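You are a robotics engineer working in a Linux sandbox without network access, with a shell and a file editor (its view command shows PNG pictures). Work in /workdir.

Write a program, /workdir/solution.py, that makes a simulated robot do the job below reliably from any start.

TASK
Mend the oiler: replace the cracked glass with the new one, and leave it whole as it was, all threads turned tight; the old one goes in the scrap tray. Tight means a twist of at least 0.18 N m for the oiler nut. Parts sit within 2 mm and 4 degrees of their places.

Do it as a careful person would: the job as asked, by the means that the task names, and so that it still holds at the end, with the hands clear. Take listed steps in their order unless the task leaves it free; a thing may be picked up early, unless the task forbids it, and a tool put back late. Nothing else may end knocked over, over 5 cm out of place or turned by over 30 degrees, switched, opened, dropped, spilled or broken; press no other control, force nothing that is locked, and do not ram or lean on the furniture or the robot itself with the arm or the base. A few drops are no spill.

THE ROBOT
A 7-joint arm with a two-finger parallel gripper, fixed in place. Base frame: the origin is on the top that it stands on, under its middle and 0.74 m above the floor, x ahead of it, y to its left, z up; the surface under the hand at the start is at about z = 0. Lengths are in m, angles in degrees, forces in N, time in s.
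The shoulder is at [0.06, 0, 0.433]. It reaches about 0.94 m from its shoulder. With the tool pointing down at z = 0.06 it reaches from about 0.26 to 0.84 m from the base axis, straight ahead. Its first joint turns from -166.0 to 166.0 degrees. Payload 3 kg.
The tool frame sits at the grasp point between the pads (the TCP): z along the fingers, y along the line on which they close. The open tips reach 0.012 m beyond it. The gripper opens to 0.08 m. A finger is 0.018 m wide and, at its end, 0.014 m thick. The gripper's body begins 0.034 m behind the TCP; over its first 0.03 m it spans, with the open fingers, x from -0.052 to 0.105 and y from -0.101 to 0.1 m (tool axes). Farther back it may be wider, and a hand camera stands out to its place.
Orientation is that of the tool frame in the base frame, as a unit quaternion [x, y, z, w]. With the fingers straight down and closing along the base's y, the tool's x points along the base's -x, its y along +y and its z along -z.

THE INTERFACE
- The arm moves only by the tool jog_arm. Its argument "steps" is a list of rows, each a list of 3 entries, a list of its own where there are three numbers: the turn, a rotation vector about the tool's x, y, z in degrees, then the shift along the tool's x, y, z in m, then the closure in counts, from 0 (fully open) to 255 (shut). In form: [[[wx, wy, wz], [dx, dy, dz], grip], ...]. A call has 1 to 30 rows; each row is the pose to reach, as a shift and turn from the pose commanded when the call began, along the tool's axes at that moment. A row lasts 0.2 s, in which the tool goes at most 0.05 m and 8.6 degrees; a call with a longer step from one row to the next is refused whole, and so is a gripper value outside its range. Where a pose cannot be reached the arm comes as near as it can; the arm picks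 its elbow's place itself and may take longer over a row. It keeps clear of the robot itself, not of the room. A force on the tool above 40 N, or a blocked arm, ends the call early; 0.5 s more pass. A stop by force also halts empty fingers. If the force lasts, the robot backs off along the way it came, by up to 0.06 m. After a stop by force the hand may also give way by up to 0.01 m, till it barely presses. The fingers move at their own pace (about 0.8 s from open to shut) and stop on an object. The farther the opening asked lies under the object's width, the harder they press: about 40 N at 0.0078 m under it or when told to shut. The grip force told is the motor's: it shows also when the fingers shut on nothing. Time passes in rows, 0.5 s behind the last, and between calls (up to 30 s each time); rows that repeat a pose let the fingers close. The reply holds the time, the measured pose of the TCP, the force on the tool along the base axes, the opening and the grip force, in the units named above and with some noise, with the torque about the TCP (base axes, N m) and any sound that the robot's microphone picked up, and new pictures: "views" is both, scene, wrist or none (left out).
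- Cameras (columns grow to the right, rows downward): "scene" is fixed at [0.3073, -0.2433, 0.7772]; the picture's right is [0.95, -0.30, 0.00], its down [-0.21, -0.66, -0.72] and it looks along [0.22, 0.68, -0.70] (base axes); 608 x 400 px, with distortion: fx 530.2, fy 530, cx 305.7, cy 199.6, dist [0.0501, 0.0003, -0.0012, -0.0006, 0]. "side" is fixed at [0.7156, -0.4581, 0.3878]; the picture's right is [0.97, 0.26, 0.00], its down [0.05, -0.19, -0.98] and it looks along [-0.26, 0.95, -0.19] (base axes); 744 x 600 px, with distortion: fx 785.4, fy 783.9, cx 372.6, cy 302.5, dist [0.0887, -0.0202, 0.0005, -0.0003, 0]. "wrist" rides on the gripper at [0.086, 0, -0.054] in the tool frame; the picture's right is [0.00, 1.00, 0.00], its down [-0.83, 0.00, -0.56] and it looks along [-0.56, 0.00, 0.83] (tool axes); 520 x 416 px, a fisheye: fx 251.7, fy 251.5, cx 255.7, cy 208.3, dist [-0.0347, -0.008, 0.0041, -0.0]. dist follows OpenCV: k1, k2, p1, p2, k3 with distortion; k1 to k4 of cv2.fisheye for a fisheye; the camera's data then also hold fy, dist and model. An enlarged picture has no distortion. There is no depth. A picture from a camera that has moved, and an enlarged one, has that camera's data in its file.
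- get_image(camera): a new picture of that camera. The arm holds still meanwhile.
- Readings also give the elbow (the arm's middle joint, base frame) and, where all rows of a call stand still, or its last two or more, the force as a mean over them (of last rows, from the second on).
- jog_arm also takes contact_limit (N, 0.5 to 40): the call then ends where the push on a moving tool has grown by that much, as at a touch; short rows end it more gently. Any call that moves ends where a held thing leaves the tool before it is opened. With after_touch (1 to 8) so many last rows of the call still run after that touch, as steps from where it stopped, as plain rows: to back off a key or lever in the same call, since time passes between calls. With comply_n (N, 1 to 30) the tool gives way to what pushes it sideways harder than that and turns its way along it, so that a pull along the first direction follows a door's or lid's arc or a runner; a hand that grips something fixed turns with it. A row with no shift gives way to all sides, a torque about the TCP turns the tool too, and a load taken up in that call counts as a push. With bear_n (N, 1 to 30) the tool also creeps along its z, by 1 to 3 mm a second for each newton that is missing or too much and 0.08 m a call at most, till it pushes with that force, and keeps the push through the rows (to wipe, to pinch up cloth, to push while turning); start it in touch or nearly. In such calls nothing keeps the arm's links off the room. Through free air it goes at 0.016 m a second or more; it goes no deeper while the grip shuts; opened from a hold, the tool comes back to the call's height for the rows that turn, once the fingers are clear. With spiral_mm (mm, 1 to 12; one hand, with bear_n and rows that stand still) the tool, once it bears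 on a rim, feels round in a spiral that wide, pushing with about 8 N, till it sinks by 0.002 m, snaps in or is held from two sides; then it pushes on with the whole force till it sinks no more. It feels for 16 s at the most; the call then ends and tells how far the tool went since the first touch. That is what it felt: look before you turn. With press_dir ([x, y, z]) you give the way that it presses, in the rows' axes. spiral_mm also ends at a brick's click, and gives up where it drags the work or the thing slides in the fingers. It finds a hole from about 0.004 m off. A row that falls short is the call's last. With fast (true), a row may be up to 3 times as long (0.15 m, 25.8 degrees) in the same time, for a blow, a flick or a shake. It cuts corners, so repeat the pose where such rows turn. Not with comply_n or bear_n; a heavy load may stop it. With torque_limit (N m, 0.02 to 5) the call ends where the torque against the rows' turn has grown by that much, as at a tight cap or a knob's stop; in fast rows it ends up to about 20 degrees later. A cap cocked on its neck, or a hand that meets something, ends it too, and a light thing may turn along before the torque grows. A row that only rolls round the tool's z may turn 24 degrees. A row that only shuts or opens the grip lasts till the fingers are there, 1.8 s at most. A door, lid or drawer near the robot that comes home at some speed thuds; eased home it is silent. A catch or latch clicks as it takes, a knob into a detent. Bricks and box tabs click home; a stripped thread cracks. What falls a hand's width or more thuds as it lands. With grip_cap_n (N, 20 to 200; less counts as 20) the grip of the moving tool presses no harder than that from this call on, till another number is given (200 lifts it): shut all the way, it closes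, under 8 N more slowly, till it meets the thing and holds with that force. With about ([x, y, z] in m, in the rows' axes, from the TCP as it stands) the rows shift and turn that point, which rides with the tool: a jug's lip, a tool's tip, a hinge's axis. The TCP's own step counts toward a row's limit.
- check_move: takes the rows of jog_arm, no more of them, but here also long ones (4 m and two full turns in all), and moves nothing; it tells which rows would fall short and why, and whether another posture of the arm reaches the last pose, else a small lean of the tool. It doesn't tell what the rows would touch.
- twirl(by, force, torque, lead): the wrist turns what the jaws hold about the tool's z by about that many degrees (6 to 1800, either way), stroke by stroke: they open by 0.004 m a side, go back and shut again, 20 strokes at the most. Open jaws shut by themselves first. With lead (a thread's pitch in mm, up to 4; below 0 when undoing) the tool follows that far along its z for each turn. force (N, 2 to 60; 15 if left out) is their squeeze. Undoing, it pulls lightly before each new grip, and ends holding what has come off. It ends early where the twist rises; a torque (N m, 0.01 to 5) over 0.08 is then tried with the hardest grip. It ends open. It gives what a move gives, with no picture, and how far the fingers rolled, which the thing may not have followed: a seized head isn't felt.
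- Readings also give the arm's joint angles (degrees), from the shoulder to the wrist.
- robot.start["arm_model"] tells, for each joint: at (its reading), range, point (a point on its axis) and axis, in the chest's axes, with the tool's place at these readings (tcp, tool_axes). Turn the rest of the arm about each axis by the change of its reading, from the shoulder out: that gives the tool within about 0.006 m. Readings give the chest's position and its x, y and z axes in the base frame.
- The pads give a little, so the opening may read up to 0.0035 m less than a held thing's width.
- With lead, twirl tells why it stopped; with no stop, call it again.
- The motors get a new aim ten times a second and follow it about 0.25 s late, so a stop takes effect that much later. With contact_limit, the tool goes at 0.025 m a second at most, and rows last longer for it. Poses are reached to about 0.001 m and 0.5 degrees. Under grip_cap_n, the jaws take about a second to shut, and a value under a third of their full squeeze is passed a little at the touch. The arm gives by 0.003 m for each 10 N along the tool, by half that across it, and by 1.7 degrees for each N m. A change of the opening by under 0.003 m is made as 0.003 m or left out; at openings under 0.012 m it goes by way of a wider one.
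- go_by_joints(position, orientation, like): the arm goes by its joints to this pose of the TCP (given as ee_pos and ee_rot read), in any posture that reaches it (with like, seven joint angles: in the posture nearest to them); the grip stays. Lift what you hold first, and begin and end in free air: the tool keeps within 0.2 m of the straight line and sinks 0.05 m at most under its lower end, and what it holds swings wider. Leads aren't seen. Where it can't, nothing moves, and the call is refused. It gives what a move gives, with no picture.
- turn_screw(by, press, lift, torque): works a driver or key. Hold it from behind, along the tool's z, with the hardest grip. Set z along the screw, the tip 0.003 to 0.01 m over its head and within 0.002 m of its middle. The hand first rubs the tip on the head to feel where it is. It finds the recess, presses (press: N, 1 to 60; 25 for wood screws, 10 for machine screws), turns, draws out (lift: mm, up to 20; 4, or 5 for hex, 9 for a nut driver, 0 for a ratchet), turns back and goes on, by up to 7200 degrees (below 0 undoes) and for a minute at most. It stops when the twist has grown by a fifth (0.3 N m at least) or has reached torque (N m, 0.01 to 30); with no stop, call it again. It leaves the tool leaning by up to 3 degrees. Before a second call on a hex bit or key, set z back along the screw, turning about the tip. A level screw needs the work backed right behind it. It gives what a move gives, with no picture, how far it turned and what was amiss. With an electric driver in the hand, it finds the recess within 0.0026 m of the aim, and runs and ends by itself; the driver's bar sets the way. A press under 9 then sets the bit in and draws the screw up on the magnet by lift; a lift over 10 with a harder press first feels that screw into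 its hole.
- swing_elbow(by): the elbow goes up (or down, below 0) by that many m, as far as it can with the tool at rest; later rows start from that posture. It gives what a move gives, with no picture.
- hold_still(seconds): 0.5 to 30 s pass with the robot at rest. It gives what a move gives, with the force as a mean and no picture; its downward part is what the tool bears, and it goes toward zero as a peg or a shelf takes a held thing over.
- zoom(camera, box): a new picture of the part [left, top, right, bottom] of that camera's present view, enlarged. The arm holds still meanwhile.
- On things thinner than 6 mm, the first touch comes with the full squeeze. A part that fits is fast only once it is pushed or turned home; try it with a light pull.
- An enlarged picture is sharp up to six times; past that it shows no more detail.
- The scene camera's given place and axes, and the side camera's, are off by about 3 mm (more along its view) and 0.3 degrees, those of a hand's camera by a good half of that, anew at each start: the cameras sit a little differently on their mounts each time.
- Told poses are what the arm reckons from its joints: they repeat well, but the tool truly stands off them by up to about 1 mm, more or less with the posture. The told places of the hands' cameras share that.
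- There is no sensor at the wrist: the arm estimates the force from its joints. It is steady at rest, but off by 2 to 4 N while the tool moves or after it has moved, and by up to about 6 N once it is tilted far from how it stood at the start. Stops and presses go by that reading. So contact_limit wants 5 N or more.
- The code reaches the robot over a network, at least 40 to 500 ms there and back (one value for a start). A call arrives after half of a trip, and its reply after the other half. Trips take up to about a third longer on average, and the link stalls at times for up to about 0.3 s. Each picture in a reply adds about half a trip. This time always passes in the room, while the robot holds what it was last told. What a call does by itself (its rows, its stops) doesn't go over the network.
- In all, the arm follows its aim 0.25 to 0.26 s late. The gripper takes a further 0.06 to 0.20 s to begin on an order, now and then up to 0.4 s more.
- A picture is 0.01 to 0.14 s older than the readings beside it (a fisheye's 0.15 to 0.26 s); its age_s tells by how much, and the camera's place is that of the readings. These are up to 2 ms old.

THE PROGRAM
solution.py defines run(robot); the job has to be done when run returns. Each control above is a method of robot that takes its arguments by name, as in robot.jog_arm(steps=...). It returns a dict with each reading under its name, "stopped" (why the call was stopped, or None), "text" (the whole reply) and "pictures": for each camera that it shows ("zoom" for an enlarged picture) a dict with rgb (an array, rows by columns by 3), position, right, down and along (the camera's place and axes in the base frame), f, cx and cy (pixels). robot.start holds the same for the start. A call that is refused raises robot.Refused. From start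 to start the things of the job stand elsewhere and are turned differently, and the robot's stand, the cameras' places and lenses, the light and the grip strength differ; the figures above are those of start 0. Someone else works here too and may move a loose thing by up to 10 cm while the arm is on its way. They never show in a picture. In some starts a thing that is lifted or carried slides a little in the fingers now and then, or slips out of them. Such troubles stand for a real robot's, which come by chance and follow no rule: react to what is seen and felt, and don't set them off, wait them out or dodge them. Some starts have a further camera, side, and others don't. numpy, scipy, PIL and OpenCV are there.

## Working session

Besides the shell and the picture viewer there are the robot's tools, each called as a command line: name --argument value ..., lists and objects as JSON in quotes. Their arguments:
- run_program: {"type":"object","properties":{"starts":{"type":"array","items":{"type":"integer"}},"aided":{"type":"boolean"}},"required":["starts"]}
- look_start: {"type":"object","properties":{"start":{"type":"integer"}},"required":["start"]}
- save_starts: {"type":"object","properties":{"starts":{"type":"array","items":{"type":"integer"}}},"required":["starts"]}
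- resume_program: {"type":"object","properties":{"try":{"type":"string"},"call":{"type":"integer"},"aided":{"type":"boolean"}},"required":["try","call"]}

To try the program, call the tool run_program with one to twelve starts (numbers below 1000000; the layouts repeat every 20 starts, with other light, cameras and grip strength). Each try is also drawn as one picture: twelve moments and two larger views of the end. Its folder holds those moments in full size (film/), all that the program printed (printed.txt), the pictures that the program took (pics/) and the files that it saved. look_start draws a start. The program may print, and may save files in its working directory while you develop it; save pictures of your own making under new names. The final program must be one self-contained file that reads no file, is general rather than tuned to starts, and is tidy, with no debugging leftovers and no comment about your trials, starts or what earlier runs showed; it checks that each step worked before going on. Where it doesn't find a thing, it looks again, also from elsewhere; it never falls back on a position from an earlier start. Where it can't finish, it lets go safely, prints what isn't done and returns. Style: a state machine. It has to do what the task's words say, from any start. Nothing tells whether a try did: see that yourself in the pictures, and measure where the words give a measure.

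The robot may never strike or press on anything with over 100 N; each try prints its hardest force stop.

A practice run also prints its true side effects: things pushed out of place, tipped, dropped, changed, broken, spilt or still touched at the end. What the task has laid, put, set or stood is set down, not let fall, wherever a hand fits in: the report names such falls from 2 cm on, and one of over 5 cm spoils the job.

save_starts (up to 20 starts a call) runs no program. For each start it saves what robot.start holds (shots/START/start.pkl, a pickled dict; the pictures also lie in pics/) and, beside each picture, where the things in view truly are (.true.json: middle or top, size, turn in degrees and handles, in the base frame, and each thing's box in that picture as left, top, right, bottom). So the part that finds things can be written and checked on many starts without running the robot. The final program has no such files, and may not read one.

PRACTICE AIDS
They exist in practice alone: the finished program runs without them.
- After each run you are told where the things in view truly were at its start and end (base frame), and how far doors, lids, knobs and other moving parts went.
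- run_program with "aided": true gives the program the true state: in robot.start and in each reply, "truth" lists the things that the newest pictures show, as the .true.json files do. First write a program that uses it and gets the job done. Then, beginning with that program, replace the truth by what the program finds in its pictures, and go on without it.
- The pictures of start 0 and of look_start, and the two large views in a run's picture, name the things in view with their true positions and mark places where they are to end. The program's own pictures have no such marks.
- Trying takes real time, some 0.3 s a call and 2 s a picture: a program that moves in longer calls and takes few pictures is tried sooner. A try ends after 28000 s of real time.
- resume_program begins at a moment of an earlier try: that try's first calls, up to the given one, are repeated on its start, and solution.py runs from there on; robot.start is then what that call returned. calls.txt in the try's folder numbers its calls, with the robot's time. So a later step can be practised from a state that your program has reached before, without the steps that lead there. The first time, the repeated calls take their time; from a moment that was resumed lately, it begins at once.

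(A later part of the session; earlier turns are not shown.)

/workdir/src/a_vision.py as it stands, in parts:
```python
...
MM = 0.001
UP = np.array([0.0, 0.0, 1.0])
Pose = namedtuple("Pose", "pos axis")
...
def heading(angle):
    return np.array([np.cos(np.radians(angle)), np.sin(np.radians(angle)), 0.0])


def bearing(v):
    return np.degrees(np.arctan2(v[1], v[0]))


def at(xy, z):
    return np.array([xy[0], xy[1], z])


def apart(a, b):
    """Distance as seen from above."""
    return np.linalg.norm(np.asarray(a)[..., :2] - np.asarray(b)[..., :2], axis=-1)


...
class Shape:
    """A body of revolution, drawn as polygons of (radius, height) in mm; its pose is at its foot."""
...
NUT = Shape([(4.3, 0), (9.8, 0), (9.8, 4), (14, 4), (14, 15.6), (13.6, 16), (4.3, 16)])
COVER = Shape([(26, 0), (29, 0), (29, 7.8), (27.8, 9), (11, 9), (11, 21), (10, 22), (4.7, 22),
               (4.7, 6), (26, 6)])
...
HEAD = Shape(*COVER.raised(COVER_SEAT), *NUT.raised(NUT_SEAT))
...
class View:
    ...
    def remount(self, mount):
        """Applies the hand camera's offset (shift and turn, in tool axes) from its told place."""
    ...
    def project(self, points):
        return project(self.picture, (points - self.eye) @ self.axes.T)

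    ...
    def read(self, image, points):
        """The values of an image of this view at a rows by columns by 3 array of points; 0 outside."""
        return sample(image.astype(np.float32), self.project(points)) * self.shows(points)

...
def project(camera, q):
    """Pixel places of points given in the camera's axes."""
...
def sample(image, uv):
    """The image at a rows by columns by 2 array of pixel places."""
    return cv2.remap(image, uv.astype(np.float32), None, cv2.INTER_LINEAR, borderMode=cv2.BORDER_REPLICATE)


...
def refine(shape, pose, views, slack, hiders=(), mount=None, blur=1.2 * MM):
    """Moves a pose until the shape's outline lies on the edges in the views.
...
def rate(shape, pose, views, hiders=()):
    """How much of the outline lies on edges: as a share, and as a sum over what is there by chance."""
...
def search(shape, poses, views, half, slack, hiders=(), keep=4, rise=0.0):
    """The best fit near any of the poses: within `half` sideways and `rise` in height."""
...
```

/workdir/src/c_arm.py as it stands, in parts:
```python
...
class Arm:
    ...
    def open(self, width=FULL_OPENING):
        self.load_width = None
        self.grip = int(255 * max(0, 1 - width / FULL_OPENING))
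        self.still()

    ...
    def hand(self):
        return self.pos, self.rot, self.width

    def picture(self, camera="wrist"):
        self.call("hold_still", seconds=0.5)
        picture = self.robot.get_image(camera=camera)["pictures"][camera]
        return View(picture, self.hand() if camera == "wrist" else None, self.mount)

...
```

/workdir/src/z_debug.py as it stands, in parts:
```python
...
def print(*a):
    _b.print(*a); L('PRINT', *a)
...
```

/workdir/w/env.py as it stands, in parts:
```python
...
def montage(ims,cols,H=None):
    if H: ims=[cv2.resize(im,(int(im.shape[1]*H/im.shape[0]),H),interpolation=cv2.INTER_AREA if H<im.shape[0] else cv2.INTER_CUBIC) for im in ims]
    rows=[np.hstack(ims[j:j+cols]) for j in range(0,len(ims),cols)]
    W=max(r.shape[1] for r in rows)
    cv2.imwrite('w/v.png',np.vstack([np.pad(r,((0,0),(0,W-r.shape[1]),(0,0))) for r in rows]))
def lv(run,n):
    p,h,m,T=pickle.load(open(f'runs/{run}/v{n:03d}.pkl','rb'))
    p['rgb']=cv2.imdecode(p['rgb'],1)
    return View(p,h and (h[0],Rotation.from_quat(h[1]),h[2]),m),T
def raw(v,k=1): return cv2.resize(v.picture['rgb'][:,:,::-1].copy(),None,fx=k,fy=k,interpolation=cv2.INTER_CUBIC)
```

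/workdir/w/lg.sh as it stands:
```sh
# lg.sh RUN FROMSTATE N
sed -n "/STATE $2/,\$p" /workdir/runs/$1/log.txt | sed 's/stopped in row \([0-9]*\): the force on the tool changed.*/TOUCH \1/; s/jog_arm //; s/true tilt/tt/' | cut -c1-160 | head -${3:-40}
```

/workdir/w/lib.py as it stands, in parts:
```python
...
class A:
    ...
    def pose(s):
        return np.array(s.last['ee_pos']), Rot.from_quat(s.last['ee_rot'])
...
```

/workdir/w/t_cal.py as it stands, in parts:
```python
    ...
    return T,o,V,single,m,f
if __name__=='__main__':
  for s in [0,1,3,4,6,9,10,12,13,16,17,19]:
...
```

```bash
cd /workdir; grep -H " oiler \[" runs/019_*/log.txt runs/020_*/log.txt | cut -c1-150; cat > w/t.py <<'E'
exec(open('/workdir/w/env.py').read())
import re
for r in ['020_start7','020_start13','020_start18','019_start1']:
    n=int(re.search(r'v(\d+) tray',open(f'runs/{r}/log.txt').read()).group(1))
    V=[]
    for k in range(n-5,n):
        v,T=lv(r,k); v.remount(np.zeros(6)); V.append(v)
    o=at(T['oiler nut']['centre'],0)
    print(r)
    S=[]
    for v in V:
        f=search(HEAD,[Pose(o,UP)],[v],0.018,(0.01,0.002,0.2)); S.append(f.pose.pos)
        R=v.hand[1]
        print('  ','%.2f'%f.score,(f.pose.pos-o)*1e3,'tool',R.inv().apply(f.pose.pos-o)*1e3,'tcp',(v.hand[0]-o)*1e3, 'age',v.picture.get('age_s'))
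    for st in (S[-1],np.mean(S,0)):
        m=np.zeros(6)
        for v in V: v.remount(m)
        f=refine(HEAD,Pose(at(st,0),UP),V,(0.01,1e-5,0.01),mount=m,blur=2*MM)
        print('  joint %.2f'%f.score,(f.pose.pos-o)*1e3,m[:3]*1e3,np.degrees(m[3:]),[round(rate(HEAD,f.pose,[v]).score,2).item() for v in V])
E
python3 w/t.py
```

```text
runs/019_start1/log.txt:  38.8  oiler [408.6 369.0 0.0] mount [1.9 -1.6 -2.2] [0.1 -0.3 0.1] ERR [-0.4 -0.0 0.0] true tilt 0
runs/019_start4/log.txt:  32.8  oiler [549.9 177.9 0.0] mount [0.8 -0.4 -1.0] [-0.0 0.0 0.1] ERR [-0.1 -0.1 0.0] true tilt 0
runs/020_start0/log.txt:  40.8  oiler [549.7 227.7 0.0] mount [-1.3 -0.5 -3.0] [0.0 -0.0 0.1] ERR [-0.3 -0.3 0.0] true tilt 0
runs/020_start12/log.txt:  38.3  oiler [128.2 550.2 0.0] mount [1.0 -1.9 -1.3] [-0.1 -0.1 -0.0] ERR [0.2 0.2 0.0] true tilt 0
runs/020_start13/log.txt:  31.7  oiler [547.6 72.6 0.0] mount [2.7 0.1 -4.9] [0.3 -0.0 -0.0] ERR [-2.4 0.6 0.0] true tilt 0
runs/020_start18/log.txt:  32.8  oiler [227.5 479.8 0.0] mount [0.8 -0.6 -0.5] [-0.2 -0.1 -0.0] ERR [0.5 -0.2 0.0] true tilt 0
runs/020_start5/log.txt:  39.7  oiler [408.6 369.0 0.0] mount [1.5 -0.0 -0.1] [-0.1 -0.3 -0.0] ERR [-0.4 0.0 0.0] true tilt 0
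runs/020_start7/log.txt:  32.0  oiler [475.5 226.7 0.0] mount [-0.1 -0.6 -1.3] [-0.0 0.1 0.0] ERR [-3.5 -1.3 0.0] true tilt 0
020_start7
   0.68 [ 3.73 -0.06 -1.34] tool [-3.6   0.96  1.34] tcp [  0.1   6.6 240.4] age 0.214
   0.70 [ 3.63  0.16 -0.83] tool [-3.45  1.14  0.83] tcp [  3.6  -0.8 185.4] age 0.184
   0.72 [-1.03  3.07 -0.76] tool [-2.68  1.83  0.75] tcp [  3.4   0.3 189.5] age 0.188
   0.69 [-3.74 -1.84 -1.03] tool [-3.08  2.81  1.03] tcp [ -1.1   3.3 184.8] age 0.192
   0.71 [-3.97 -1.77 -1.1 ] tool [-3.35  2.78  1.11] tcp [ -3.6  -1.9 239.6] age 0.196
  joint 0.44 [-3.47 -1.33 -0.  ] [-0.14 -0.56 -1.31] [-0.05  0.15  0.04] [0.26, 0.25, 0.28, 0.69, 0.7]
  joint 0.67 [-0.01 -0.86 -0.  ] [ 3.4  -2.05 -1.04] [-0.05  0.01 -0.04] [0.65, 0.68, 0.69, 0.64, 0.7]
020_start13
   0.73 [ 3.27 -1.49 -5.15] tool [-3.48  0.79  5.17] tcp [  3.7  -2.2 239.6] age 0.19
   0.72 [ 3.55 -1.55 -4.81] tool [-3.78  0.89  4.8 ] tcp [  3.7  -1.5 185. ] age 0.187
   0.72 [ 0.89  4.28 -4.7 ] tool [-3.98  1.85  4.69] tcp [  3.6  -0.8 189.7] age 0.177
   0.72 [-4.67  1.89 -4.91] tool [-4.84  1.35  4.92] tcp [  0.7   3.3 185.7] age 0.181
   0.74 [-4.85  1.25 -5.11] tool [-4.66  1.9   5.09] tcp [ -5.    2.5 239.8] age 0.198
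  joint 0.46 [-2.4  0.6 -0. ] [ 2.68  0.11 -4.89] [ 0.29 -0.01 -0.04] [0.32, 0.28, 0.29, 0.69, 0.69]
  joint 0.69 [-0.63  0.03 -0.  ] [ 4.91 -0.65 -4.64] [ 0.2  -0.18  0.02] [0.69, 0.72, 0.71, 0.66, 0.69]
020_start18
   0.76 [ 0.99 -0.2  -0.94] tool [-0.8  -0.61  0.94] tcp [ -3.2  -3.  239.9] age 0.179
   0.71 [ 1.   -0.06 -0.63] tool [-0.87 -0.49  0.63] tcp [  1.1  -0.2 184.9] age 0.191
   0.72 [ 0.41  0.07 -0.47] tool [ 0.12 -0.4   0.47] tcp [  0.7   0.  190. ] age 0.182
   0.70 [ 0.18 -0.13 -0.66] tool [0.11 0.2  0.66] tcp [  0.9   0.5 184.8] age 0.196
   0.74 [ 0.04  0.09 -0.88] tool [ 0.07 -0.06  0.88] tcp [ -0.4  -0.5 240.1] age 0.178
  joint 0.69 [ 0.55 -0.2  -0.  ] [ 0.83 -0.58 -0.55] [-0.2  -0.1  -0.02] [0.75, 0.71, 0.65, 0.63, 0.72]
  joint 0.69 [ 0.55 -0.2  -0.  ] [ 0.83 -0.58 -0.55] [-0.2  -0.1  -0.02] [0.75, 0.71, 0.65, 0.63, 0.72]
019_start1
   0.74 [ 0.21  2.01 -2.78] tool [-0.26  2.    2.78] tcp [ -3.8  -2.1 240.3] age 0.2
   0.69 [ 0.54  2.15 -2.39] tool [-0.62  2.14  2.38] tcp [  0.3   2.4 184.8] age 0.185
   0.70 [-2.53  0.99 -2.53] tool [-1.06  2.51  2.52] tcp [  0.5   2.  190.6] age 0.214
   0.73 [-1.43 -1.93 -2.62] tool [-1.49  1.89  2.62] tcp [ -2.2   0.7 184.2] age 0.206
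   0.71 [-1.15 -2.4  -2.88] tool [-1.22  2.36  2.88] tcp [ -2.2  -2.1 240.5] age 0.198
  joint 0.69 [-0.45 -0.02 -0.  ] [ 1.94 -1.62 -2.21] [ 0.12 -0.29  0.09] [0.73, 0.64, 0.67, 0.7, 0.71]
  joint 0.69 [-0.45 -0.02 -0.  ] [ 1.94 -1.62 -2.21] [ 0.12 -0.29  0.09] [0.73, 0.63, 0.67, 0.7, 0.71]
```

```bash
cd /workdir; cat > w/t.py <<'E'
exec(open('/workdir/w/env.py').read())
ims=[]
for r,n in [('020_start18',25),('020_start18',26),('020_start18',28),('019_start1',22),('019_start1',24),('019_start1',29)]:
    v,T=lv(r,n); im=raw(v).astype(float); ims.append(np.clip((im-im.mean())*1.5+120,0,255).astype(np.uint8))
montage(ims,3)
E
python3 w/t.py
```

```text
(no output)
```

View /workdir/w/v.png

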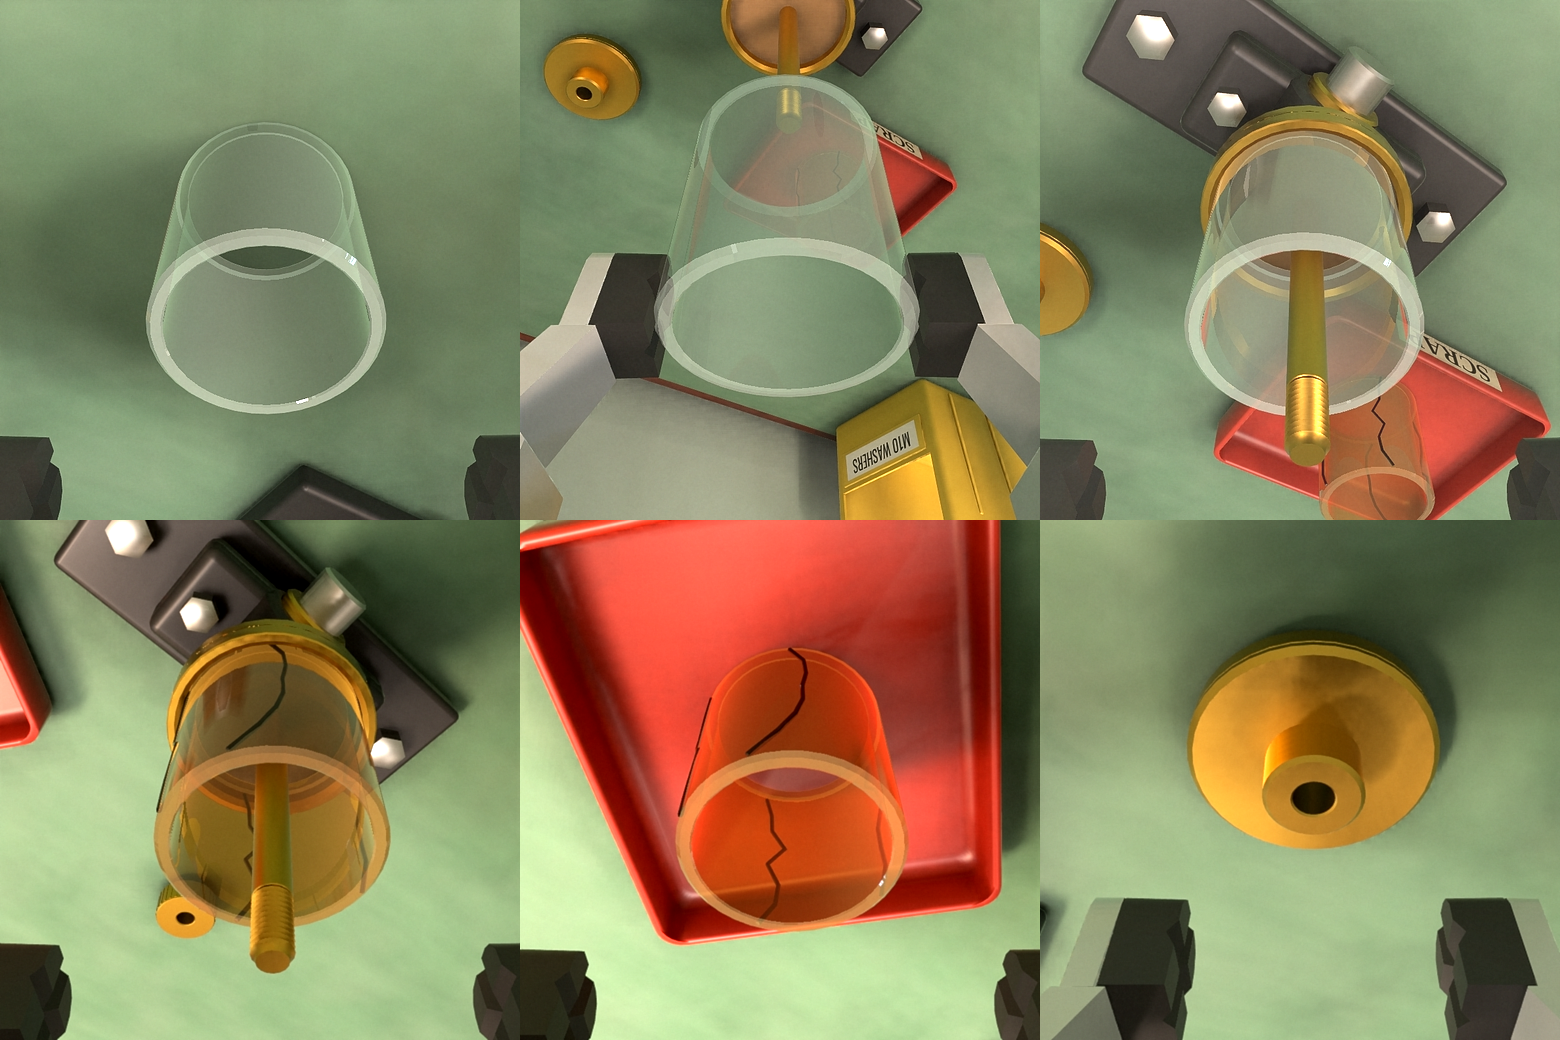

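```bash
cd /workdir; cat >> w/env.py <<'E'
import re
def dataset(runs,name,kinds=('settle','hold'),least=0.5):
    out={}
    for r in runs:
        for l in open(f'runs/{r}/log.txt'):
            m=re.search(r'v(\d+) (settle|hold) '+name+r' .*',l)
            if not m or m.group(2) not in kinds: continue
            if float(re.search(r'score ([\d.]+)',l).group(1))<least: continue
            if m.group(2)=='settle' and float(re.search(r'lean ([\d.]+)',l).group(1))>2: continue
            p=re.search(r'ev -?\d+ \[(.*?)\]' if m.group(2)=='settle' else r' at \[(.*?)\]',l).group(1)
            out[r,int(m.group(1))]=(m.group(2),np.array(p.split(),float)*MM)
    return [(k,kind,p,*lv(*k)) for k,(kind,p) in out.items()]
E
cat > w/t.py <<'E'
exec(open('/workdir/w/env.py').read())
runs=['019_start1','019_start4','020_start0','020_start12','020_start18']
D=dataset(runs,'new glass',least=0.45)+dataset(runs,'cracked glass')
D=[d for d in D if apart(d[2],d[3].eye)<0.12 and d[3].eye[2]-d[2][2]<0.17]
print(len(D))
def ev(shape):
    out=[]
    for k,kind,p,v,T in D:
        f=refine(shape,Pose(p,UP),[v],(0.005,0.005,5),blur=0.8*MM)
        z0=min((0,0.004,0.068),key=lambda z:abs(z-p[2]))
        x=v.hand[1].apply([1,0,0])
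        out.append((f.score,f.evidence,(f.pose.pos[2]-z0)*1e3 if abs(z0-p[2])<0.003 else np.nan,np.degrees(f.pose.axis@x),kind=='hold'))
    o=np.array(out); return 'sight',np.nanmean(o[o[:,4]==0],0)[:4],np.nanstd(o[o[:,4]==0],0)[2:4],'hold',np.nanmean(o[o[:,4]==1],0)[:4]
def G(ri,ro,c,ci): 
    P=[(ri+ci,0),(ro-c,0)]+([(ro,c),(ro,55-c)] if c else [])+[(ro-c,55),(ri+ci,55)]+([(ri,55-ci),(ri,ci)] if ci else [])
    return Shape(P,clear=True)
for a in [(21.5,24.5,0,0),(21.5,24.8,0,0),(21.5,25,0,0),(21.5,25,0.5,0),(21.5,25,0.7,0),(21.5,25,1,0),(21.5,25,0.5,0.5),(21,25,0.5,0.5),(21.3,25,0.7,0.7),(21.5,25,0.8,0.4)]:
    print(a,*ev(G(*a)))
v=D[0][3]
E
python3 w/t.py
```

```text
32
(21.5, 24.5, 0, 0) sight [  0.64 194.31   0.51   0.78] [0.63 0.97] hold [  0.57 155.73   0.29   0.53]
(21.5, 24.8, 0, 0) sight [  0.65 202.59  -0.     1.03] [0.21 0.83] hold [  0.63 186.2    0.29   0.91]
(21.5, 25, 0, 0) sight [  0.69 223.8   -0.45   1.17] [0.19 0.72] hold [  0.66 200.67  -0.02   0.9 ]
(21.5, 25, 0.5, 0) sight [  0.66 294.67  -0.3    0.75] [0.2  0.72] hold [  0.65 282.66   0.31   0.36]
(21.5, 25, 0.7, 0) sight [  0.7  331.3   -0.24   0.68] [0.18 0.72] hold [  0.66 289.31   0.42   0.25]
(21.5, 25, 1, 0) sight [  0.73 353.76   0.18   0.58] [0.16 0.71] hold [  0.63 267.87   0.72   0.44]
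(21.5, 25, 0.5, 0.5) sight [  0.58 292.59  -0.49   0.02] [0.31 0.74] hold [  0.56 269.87   0.52  -0.13]
(21, 25, 0.5, 0.5) sight [  0.59 304.19  -0.1    0.69] [0.17 0.74] hold [  0.58 289.65   0.35   0.35]
(21.3, 25, 0.7, 0.7) sight [  0.6  312.09  -0.11   0.24] [0.28 0.72] hold [  0.54 253.74   0.65   0.14]
(21.5, 25, 0.8, 0.4) sight [  0.69 410.1   -0.01   0.36] [0.17 0.72] hold [  0.63 346.14   0.65   0.36]
```

```bash
cd /workdir; cat > w/t2.py <<'E'
exec(open('/workdir/w/env.py').read())
def G(ri,ro,c,ci): 
    P=[(ri+ci,0),(ro-c,0)]+([(ro,c),(ro,55-c)] if c else [])+[(ro-c,55),(ri+ci,55)]+([(ri,55-ci),(ri,ci)] if ci else [])
    return Shape(P,clear=True)
def unwrap(v,pose,h,r0,r1):
    rs=np.arange(r0,r1,0.05); b=bearing(v.eye-pose.pos)
    P=pose.pos+h*MM*pose.axis+rs[:,None,None]*MM*np.array([heading(b+a) for a in np.arange(-180,180,0.5)])[None]
    im=sample(v.picture['rgb'][:,:,::-1].astype(np.float32),v.project(P)); im=np.clip((im-im.mean())*2.2+120,0,255).astype(np.uint8).copy()
    for r in range(int(r0)+1,int(r1)):
        y=int((r-r0)/0.05); cv2.putText(im,str(r),(0,y+4),0,0.35,(0,0,255),1)
        for x in range(20,720,45): cv2.line(im,(x,y),(x+3,y),(0,0,255),1)
    return im
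if __name__=='__main__':
  ims=[]
  for r,n,p in [('020_start18',25,(0.4107,0.5083,0)),('019_start1',25,(0.5,0.297,0)),('019_start1',24,(0.436,0.518,0.004))]:
    v,T=lv(r,n); f=refine(G(21.5,25,0.8,0.4),Pose(np.array(p),UP),[v],(0.005,0.0001,0.05))
    ims+=[unwrap(v,f.pose,55,18,29),unwrap(v,f.pose,0,18,29)]
  montage(ims,2)
E
python3 w/t2.py
```

```text
(no output)
```

View /workdir/w/v.png

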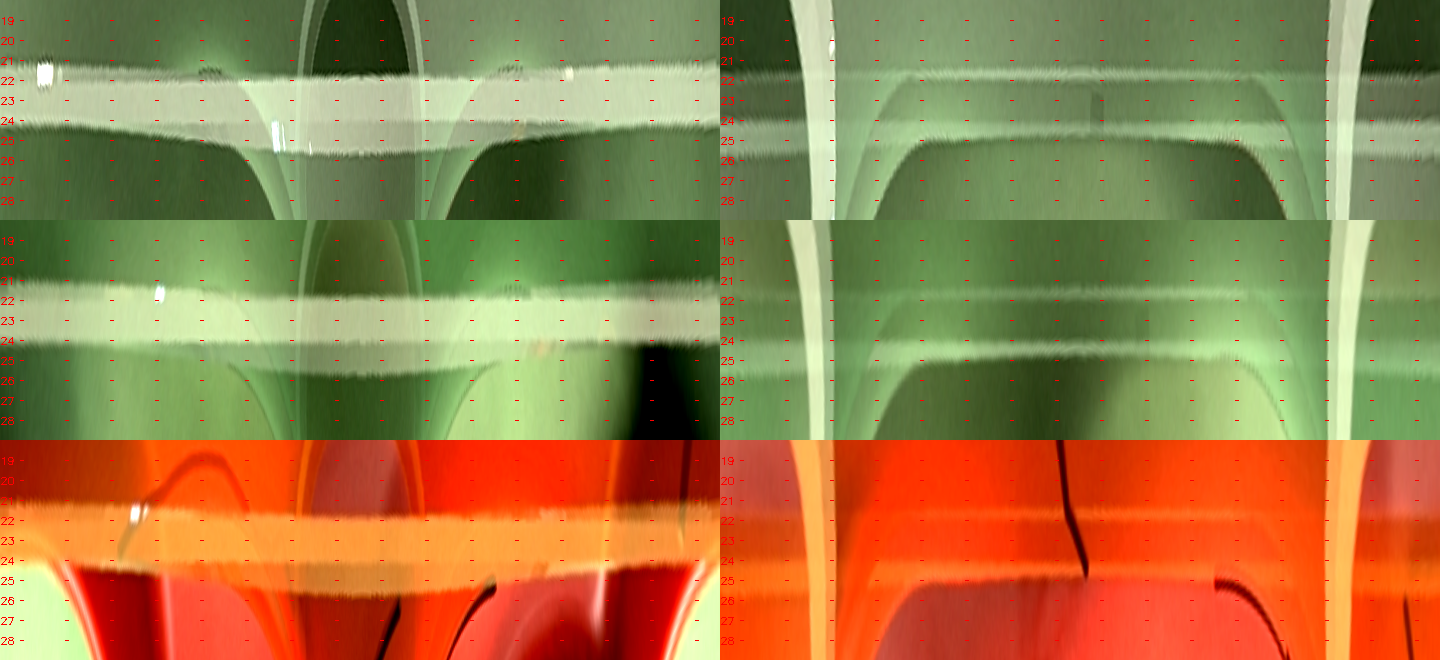

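```bash
cd /workdir; cat > w/t.py <<'E'
exec(open('/workdir/w/t2.py').read().split("if __name__")[0])
ims=[]
v,T=lv('019_start1',33); f=refine(NUT,Pose(np.array([0.276,0.4165,0]),UP),[v],(0.005,0.0001,0.05))
ims+=[unwrap(v,f.pose,16,2,7),unwrap(v,f.pose,16,11,16),unwrap(v,f.pose,4,11,16)]
v,T=lv('019_start1',29); f=refine(COVER,Pose(np.array([0.4084,0.2046,0]),UP),[v],(0.005,0.0001,0.05))
ims+=[unwrap(v,f.pose,22,2,7),unwrap(v,f.pose,22,8,13),unwrap(v,f.pose,9,8,13),unwrap(v,f.pose,9,26,31),unwrap(v,f.pose,0,26,31)]
ims=[cv2.resize(i,None,fx=1,fy=1.8) for i in ims]
montage(ims,2)
E
python3 w/t.py
```

```text
(no output)
```

View /workdir/w/v.png

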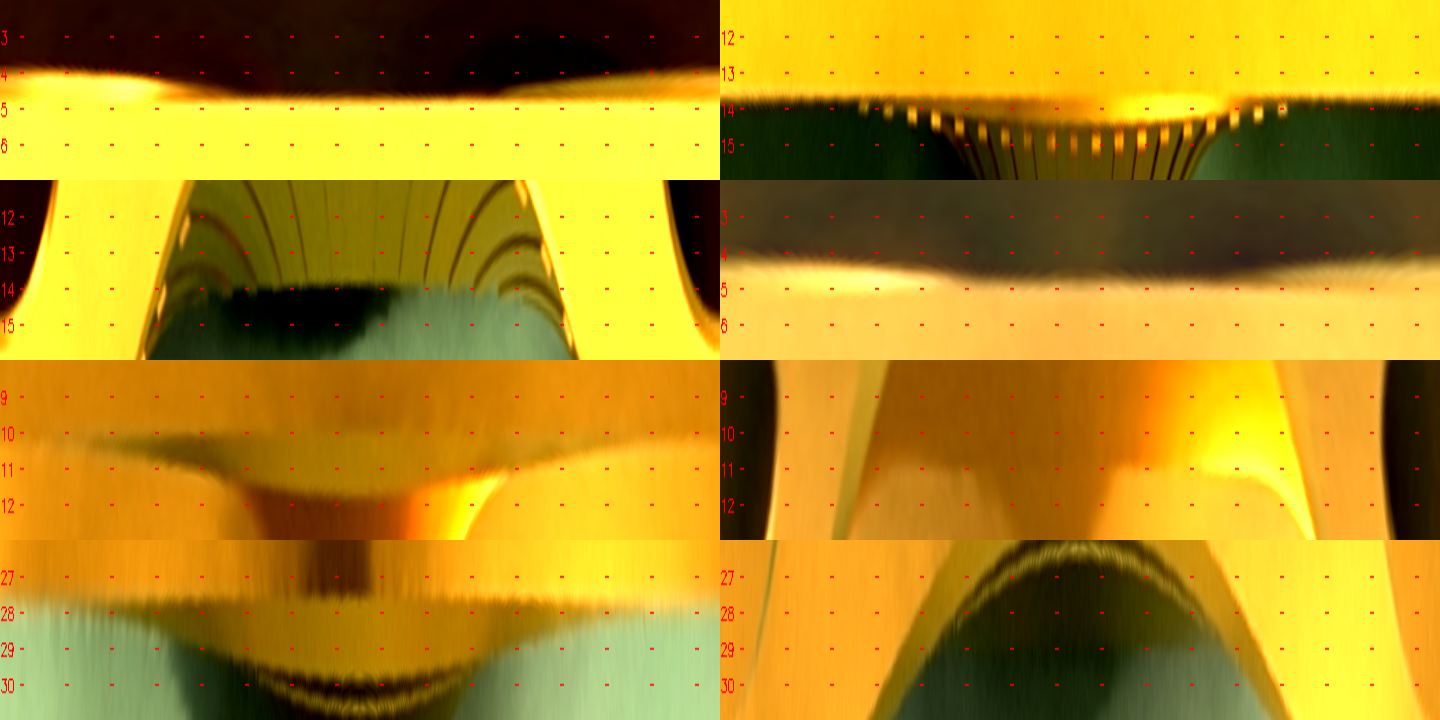

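```bash
cd /workdir; sh w/lg.sh 020_start0 FIT_COVER 18; echo; sh w/lg.sh 020_start5 FIT_GLASS 44 | grep -v tray; grep -h "hold " runs/020_*/log.txt runs/019_*/log.txt | awk '{print $4,$5,$6,$7,$8,$9,$10}' | sort | uniq | head -0
```

```text
 395.5 STATE FIT_COVER #152 cpu 14
 395.5   stance [621.3 107.8 21.7] yaw 86 (30) tilt 0
 405.1   v030 settle cover score 0.76 ev 254 [621.3 107.8 -0.3] lean 0.1 ERR [-0.7 -0.2 -0.3] tt 0
 409.9    #161 {'contact_limit': 6} [621.6 107.2 21.3] w 42.0 F [-1.6, 0.0, -0.2] g 0.0 tz 0.01  
 411.7    #162 {'grip_cap_n': 30} [621.6 107.2 21.4] w 21.6 F [-1.3, -0.1, -0.3] g 27.2 tz 0.01  
 411.7  picked cover [-0.7 0.0 21.7]
 413.3    #163 {} [620.7 107.5 68.1] w 7.2 F [-2.2, 1.6, -0.4] g 0.0 tz -0.06  stopped in row 4: the held thing left the tool; the commanded pose is now the mea
 413.3 PRINT Trying to put the cover back: the part has slipped out of the fingers.
 416.9 STATE FIT_COVER #165 cpu 15
 416.9  find cover [549.7 227.7 0.0]
 423.4   v031 tray True [453.7 382.2 4.0]
 425.3   v032 settle cover score 0.76 ev 262 [622.0 107.6 -0.1] lean 0.0 ERR [0.0 -0.4 -0.1] tt 0
 425.3   v032 settle cover score 0.55 ev 119 [622.3 112.0 28.5] lean 170.1 ERR [0.2 2.1 6.7] tt 0
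 425.3   v032 settle cover score 0.31 ev 4 [622.9 98.6 31.9] lean 88.9 ERR [0.3 1.6 21.1] tt 0
 425.3   stance [622.0 107.6 21.9] yaw 145 (89) tilt -0
 435.5   v033 settle cover score 0.24 ev -31 [631.9 106.3 -0.1] lean 5.7 ERR [-56.1 -9.1 -0.1] tt 0
 435.5  find cover [622.0 107.6 10.9]
 441.5   v034 tray True [455.2 377.7 4.0]

 328.2 STATE FIT_GLASS #119 cpu 12
 328.2   stance [329.6 237.1 55.9] yaw 176 (90) tilt -0
 338.7   v025 settle new glass score 0.63 ev 190 [328.8 235.7 0.0] lean 0.0 ERR [-0.2 -0.3 -0.5] tt 0
 345.4    #130 {'contact_limit': 6} [328.8 235.8 52.5] w 69.6 F [1.2, -1.7, -1.1] g 0.0 tz -0.04  
 347.5    #131 {'grip_cap_n': 25} [328.7 235.8 52.5] w 49.2 F [1.2, -1.6, -0.9] g 25.4 tz -0.05  
 347.5  picked new glass [0.1 0.0 52.5]
 349.8    #132 {} [328.7 235.4 126.2] w 25.4 F [1.1, -1.8, -1.4] g 0.0 tz -0.08  stopped in row 7: the held thing left the tool; the commanded pose is now the m
 349.8 PRINT Trying to seat the new glass: the part has slipped out of the fingers.
 353.2 STATE FIT_GLASS #134 cpu 13
 353.2  find new glass [408.6 369.0 0.0]
 360.6   v027 settle new glass score 0.28 ev -9 [355.8 176.7 -1.0] lean 3.5 ERR [9.7 -2.1 1.5] tt 90
 360.6   v027 settle new glass score 0.29 ev -8 [355.2 175.8 -2.4] lean 3.1 ERR [9.2 -3.0 0.0] tt 90
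 360.6   v027 settle new glass score 0.57 ev 155 [349.5 151.5 23.3] lean 91.3 ERR [-2.8 -2.0 -2.4] tt 90
 360.6   stance [338.0 192.9 22.3] yaw 105 (26) tilt 45
 370.6   v028 settle new glass score 0.54 ev 136 [352.2 153.4 24.7] lean 90.0 ERR [-0.1 -0.0 -0.3] tt 90
 377.0    #150 {'contact_limit': 6} [340.7 195.5 24.3] w 70.3 F [2.8, 0.5, -0.1] g 0.0 tz -0.25  
 379.2    #151 {'grip_cap_n': 25} [340.6 195.2 23.9] w 49.2 F [2.8, 0.3, -0.1] g 25.6 tz -0.28  
 379.2  picked new glass [31.3 -0.0 30.0]
 379.2   stance [201.3 357.8 43.4] yaw 105 (-8) tilt -45
 381.2    #153 {} [340.5 195.2 68.8] w 31.4 F [3.3, -0.8, -1.6] g 0.2 tz -0.33  stopped in row 4: the held thing left the tool; the commanded pose is now the me
 381.2 PRINT Trying to seat the new glass: the part has slipped out of the fingers.
 384.6 STATE FIT_GLASS #155 cpu 16
 384.6  find new glass [408.6 369.0 0.0]
 393.5   v030 settle new glass score 0.26 ev -24 [354.8 178.8 -0.0] lean 0.0 ERR [9.8 -4.2 2.5] tt 90
 393.5   v030 settle new glass score 0.27 ev -19 [351.5 178.8 -0.1] lean 1.8 ERR [7.4 -4.1 2.4] tt 90
 393.5   v030 settle new glass score 0.54 ev 136 [349.3 155.3 24.6] lean 90.3 ERR [-2.5 -1.0 -0.5] tt 90
 393.5   stance [338.6 197.0 24.4] yaw 104 (24) tilt 45
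 403.3   v031 settle new glass score 0.55 ev 143 [351.5 155.9 25.3] lean 89.8 ERR [-0.5 -0.5 0.4] tt 90
 409.6    #171 {'contact_limit': 6} [340.7 197.8 24.4] w 70.6 F [2.6, 0.4, -0.9] g 0.0 tz -0.18  
 411.8    #172 {'grip_cap_n': 25} [340.7 197.6 24.3] w 49.2 F [2.6, 0.4, -0.9] g 25.5 tz -0.22  
 411.8  picked new glass [31.2 -0.0 29.7]
 411.8   stance [201.0 358.0 43.1] yaw 119 (6) tilt -45
 425.6    #179 {'contact_limit': 6} [200.3 358.8 43.5] w 49.2 F [0.3, -1.1, 0.5] g 25.7 tz -0.08  TOUCH 13
 429.8   v033 settle new glass score 0.69 ev 223 [200.3 359.0 -0.5] lean 0.1 ERR [-0.7 0.1 -1.0] tt 180
 429.8   stance [200.3 359.1 52.5] yaw 134 (21) tilt 0
 437.5   v034 settle new glass score 0.67 ev 212 [201.1 358.2 0.2] lean 0.0 ERR [0.1 -0.8 -0.3] tt 180
 443.8    #194 {'contact_limit': 6} [200.8 358.5 53.1] w 69.3 F [2.0, -0.2, -0.2] g 0.1 tz -0.02  
 445.9    #195 {'grip_cap_n': 25} [200.8 358.5 53.1] w 49.5 F [1.8, -0.3, -0.1] g 24.8 tz -0.02  
 445.9  picked new glass [0.3 0.0 52.9]
 454.5   v035 hold new glass [0.4 -0.0 53.1] pitch -0.2 at [408.7 369.2 164.4] score 0.54 ERR [0.7 -0.7 -0.1] tt 180
 461.8    #204 {'contact_limit': 6} [408.6 369.5 121.0] w 49.5 F [1.7, -0.6, -0.4] g 25.8 tz 0.05  TOUCH 7
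```

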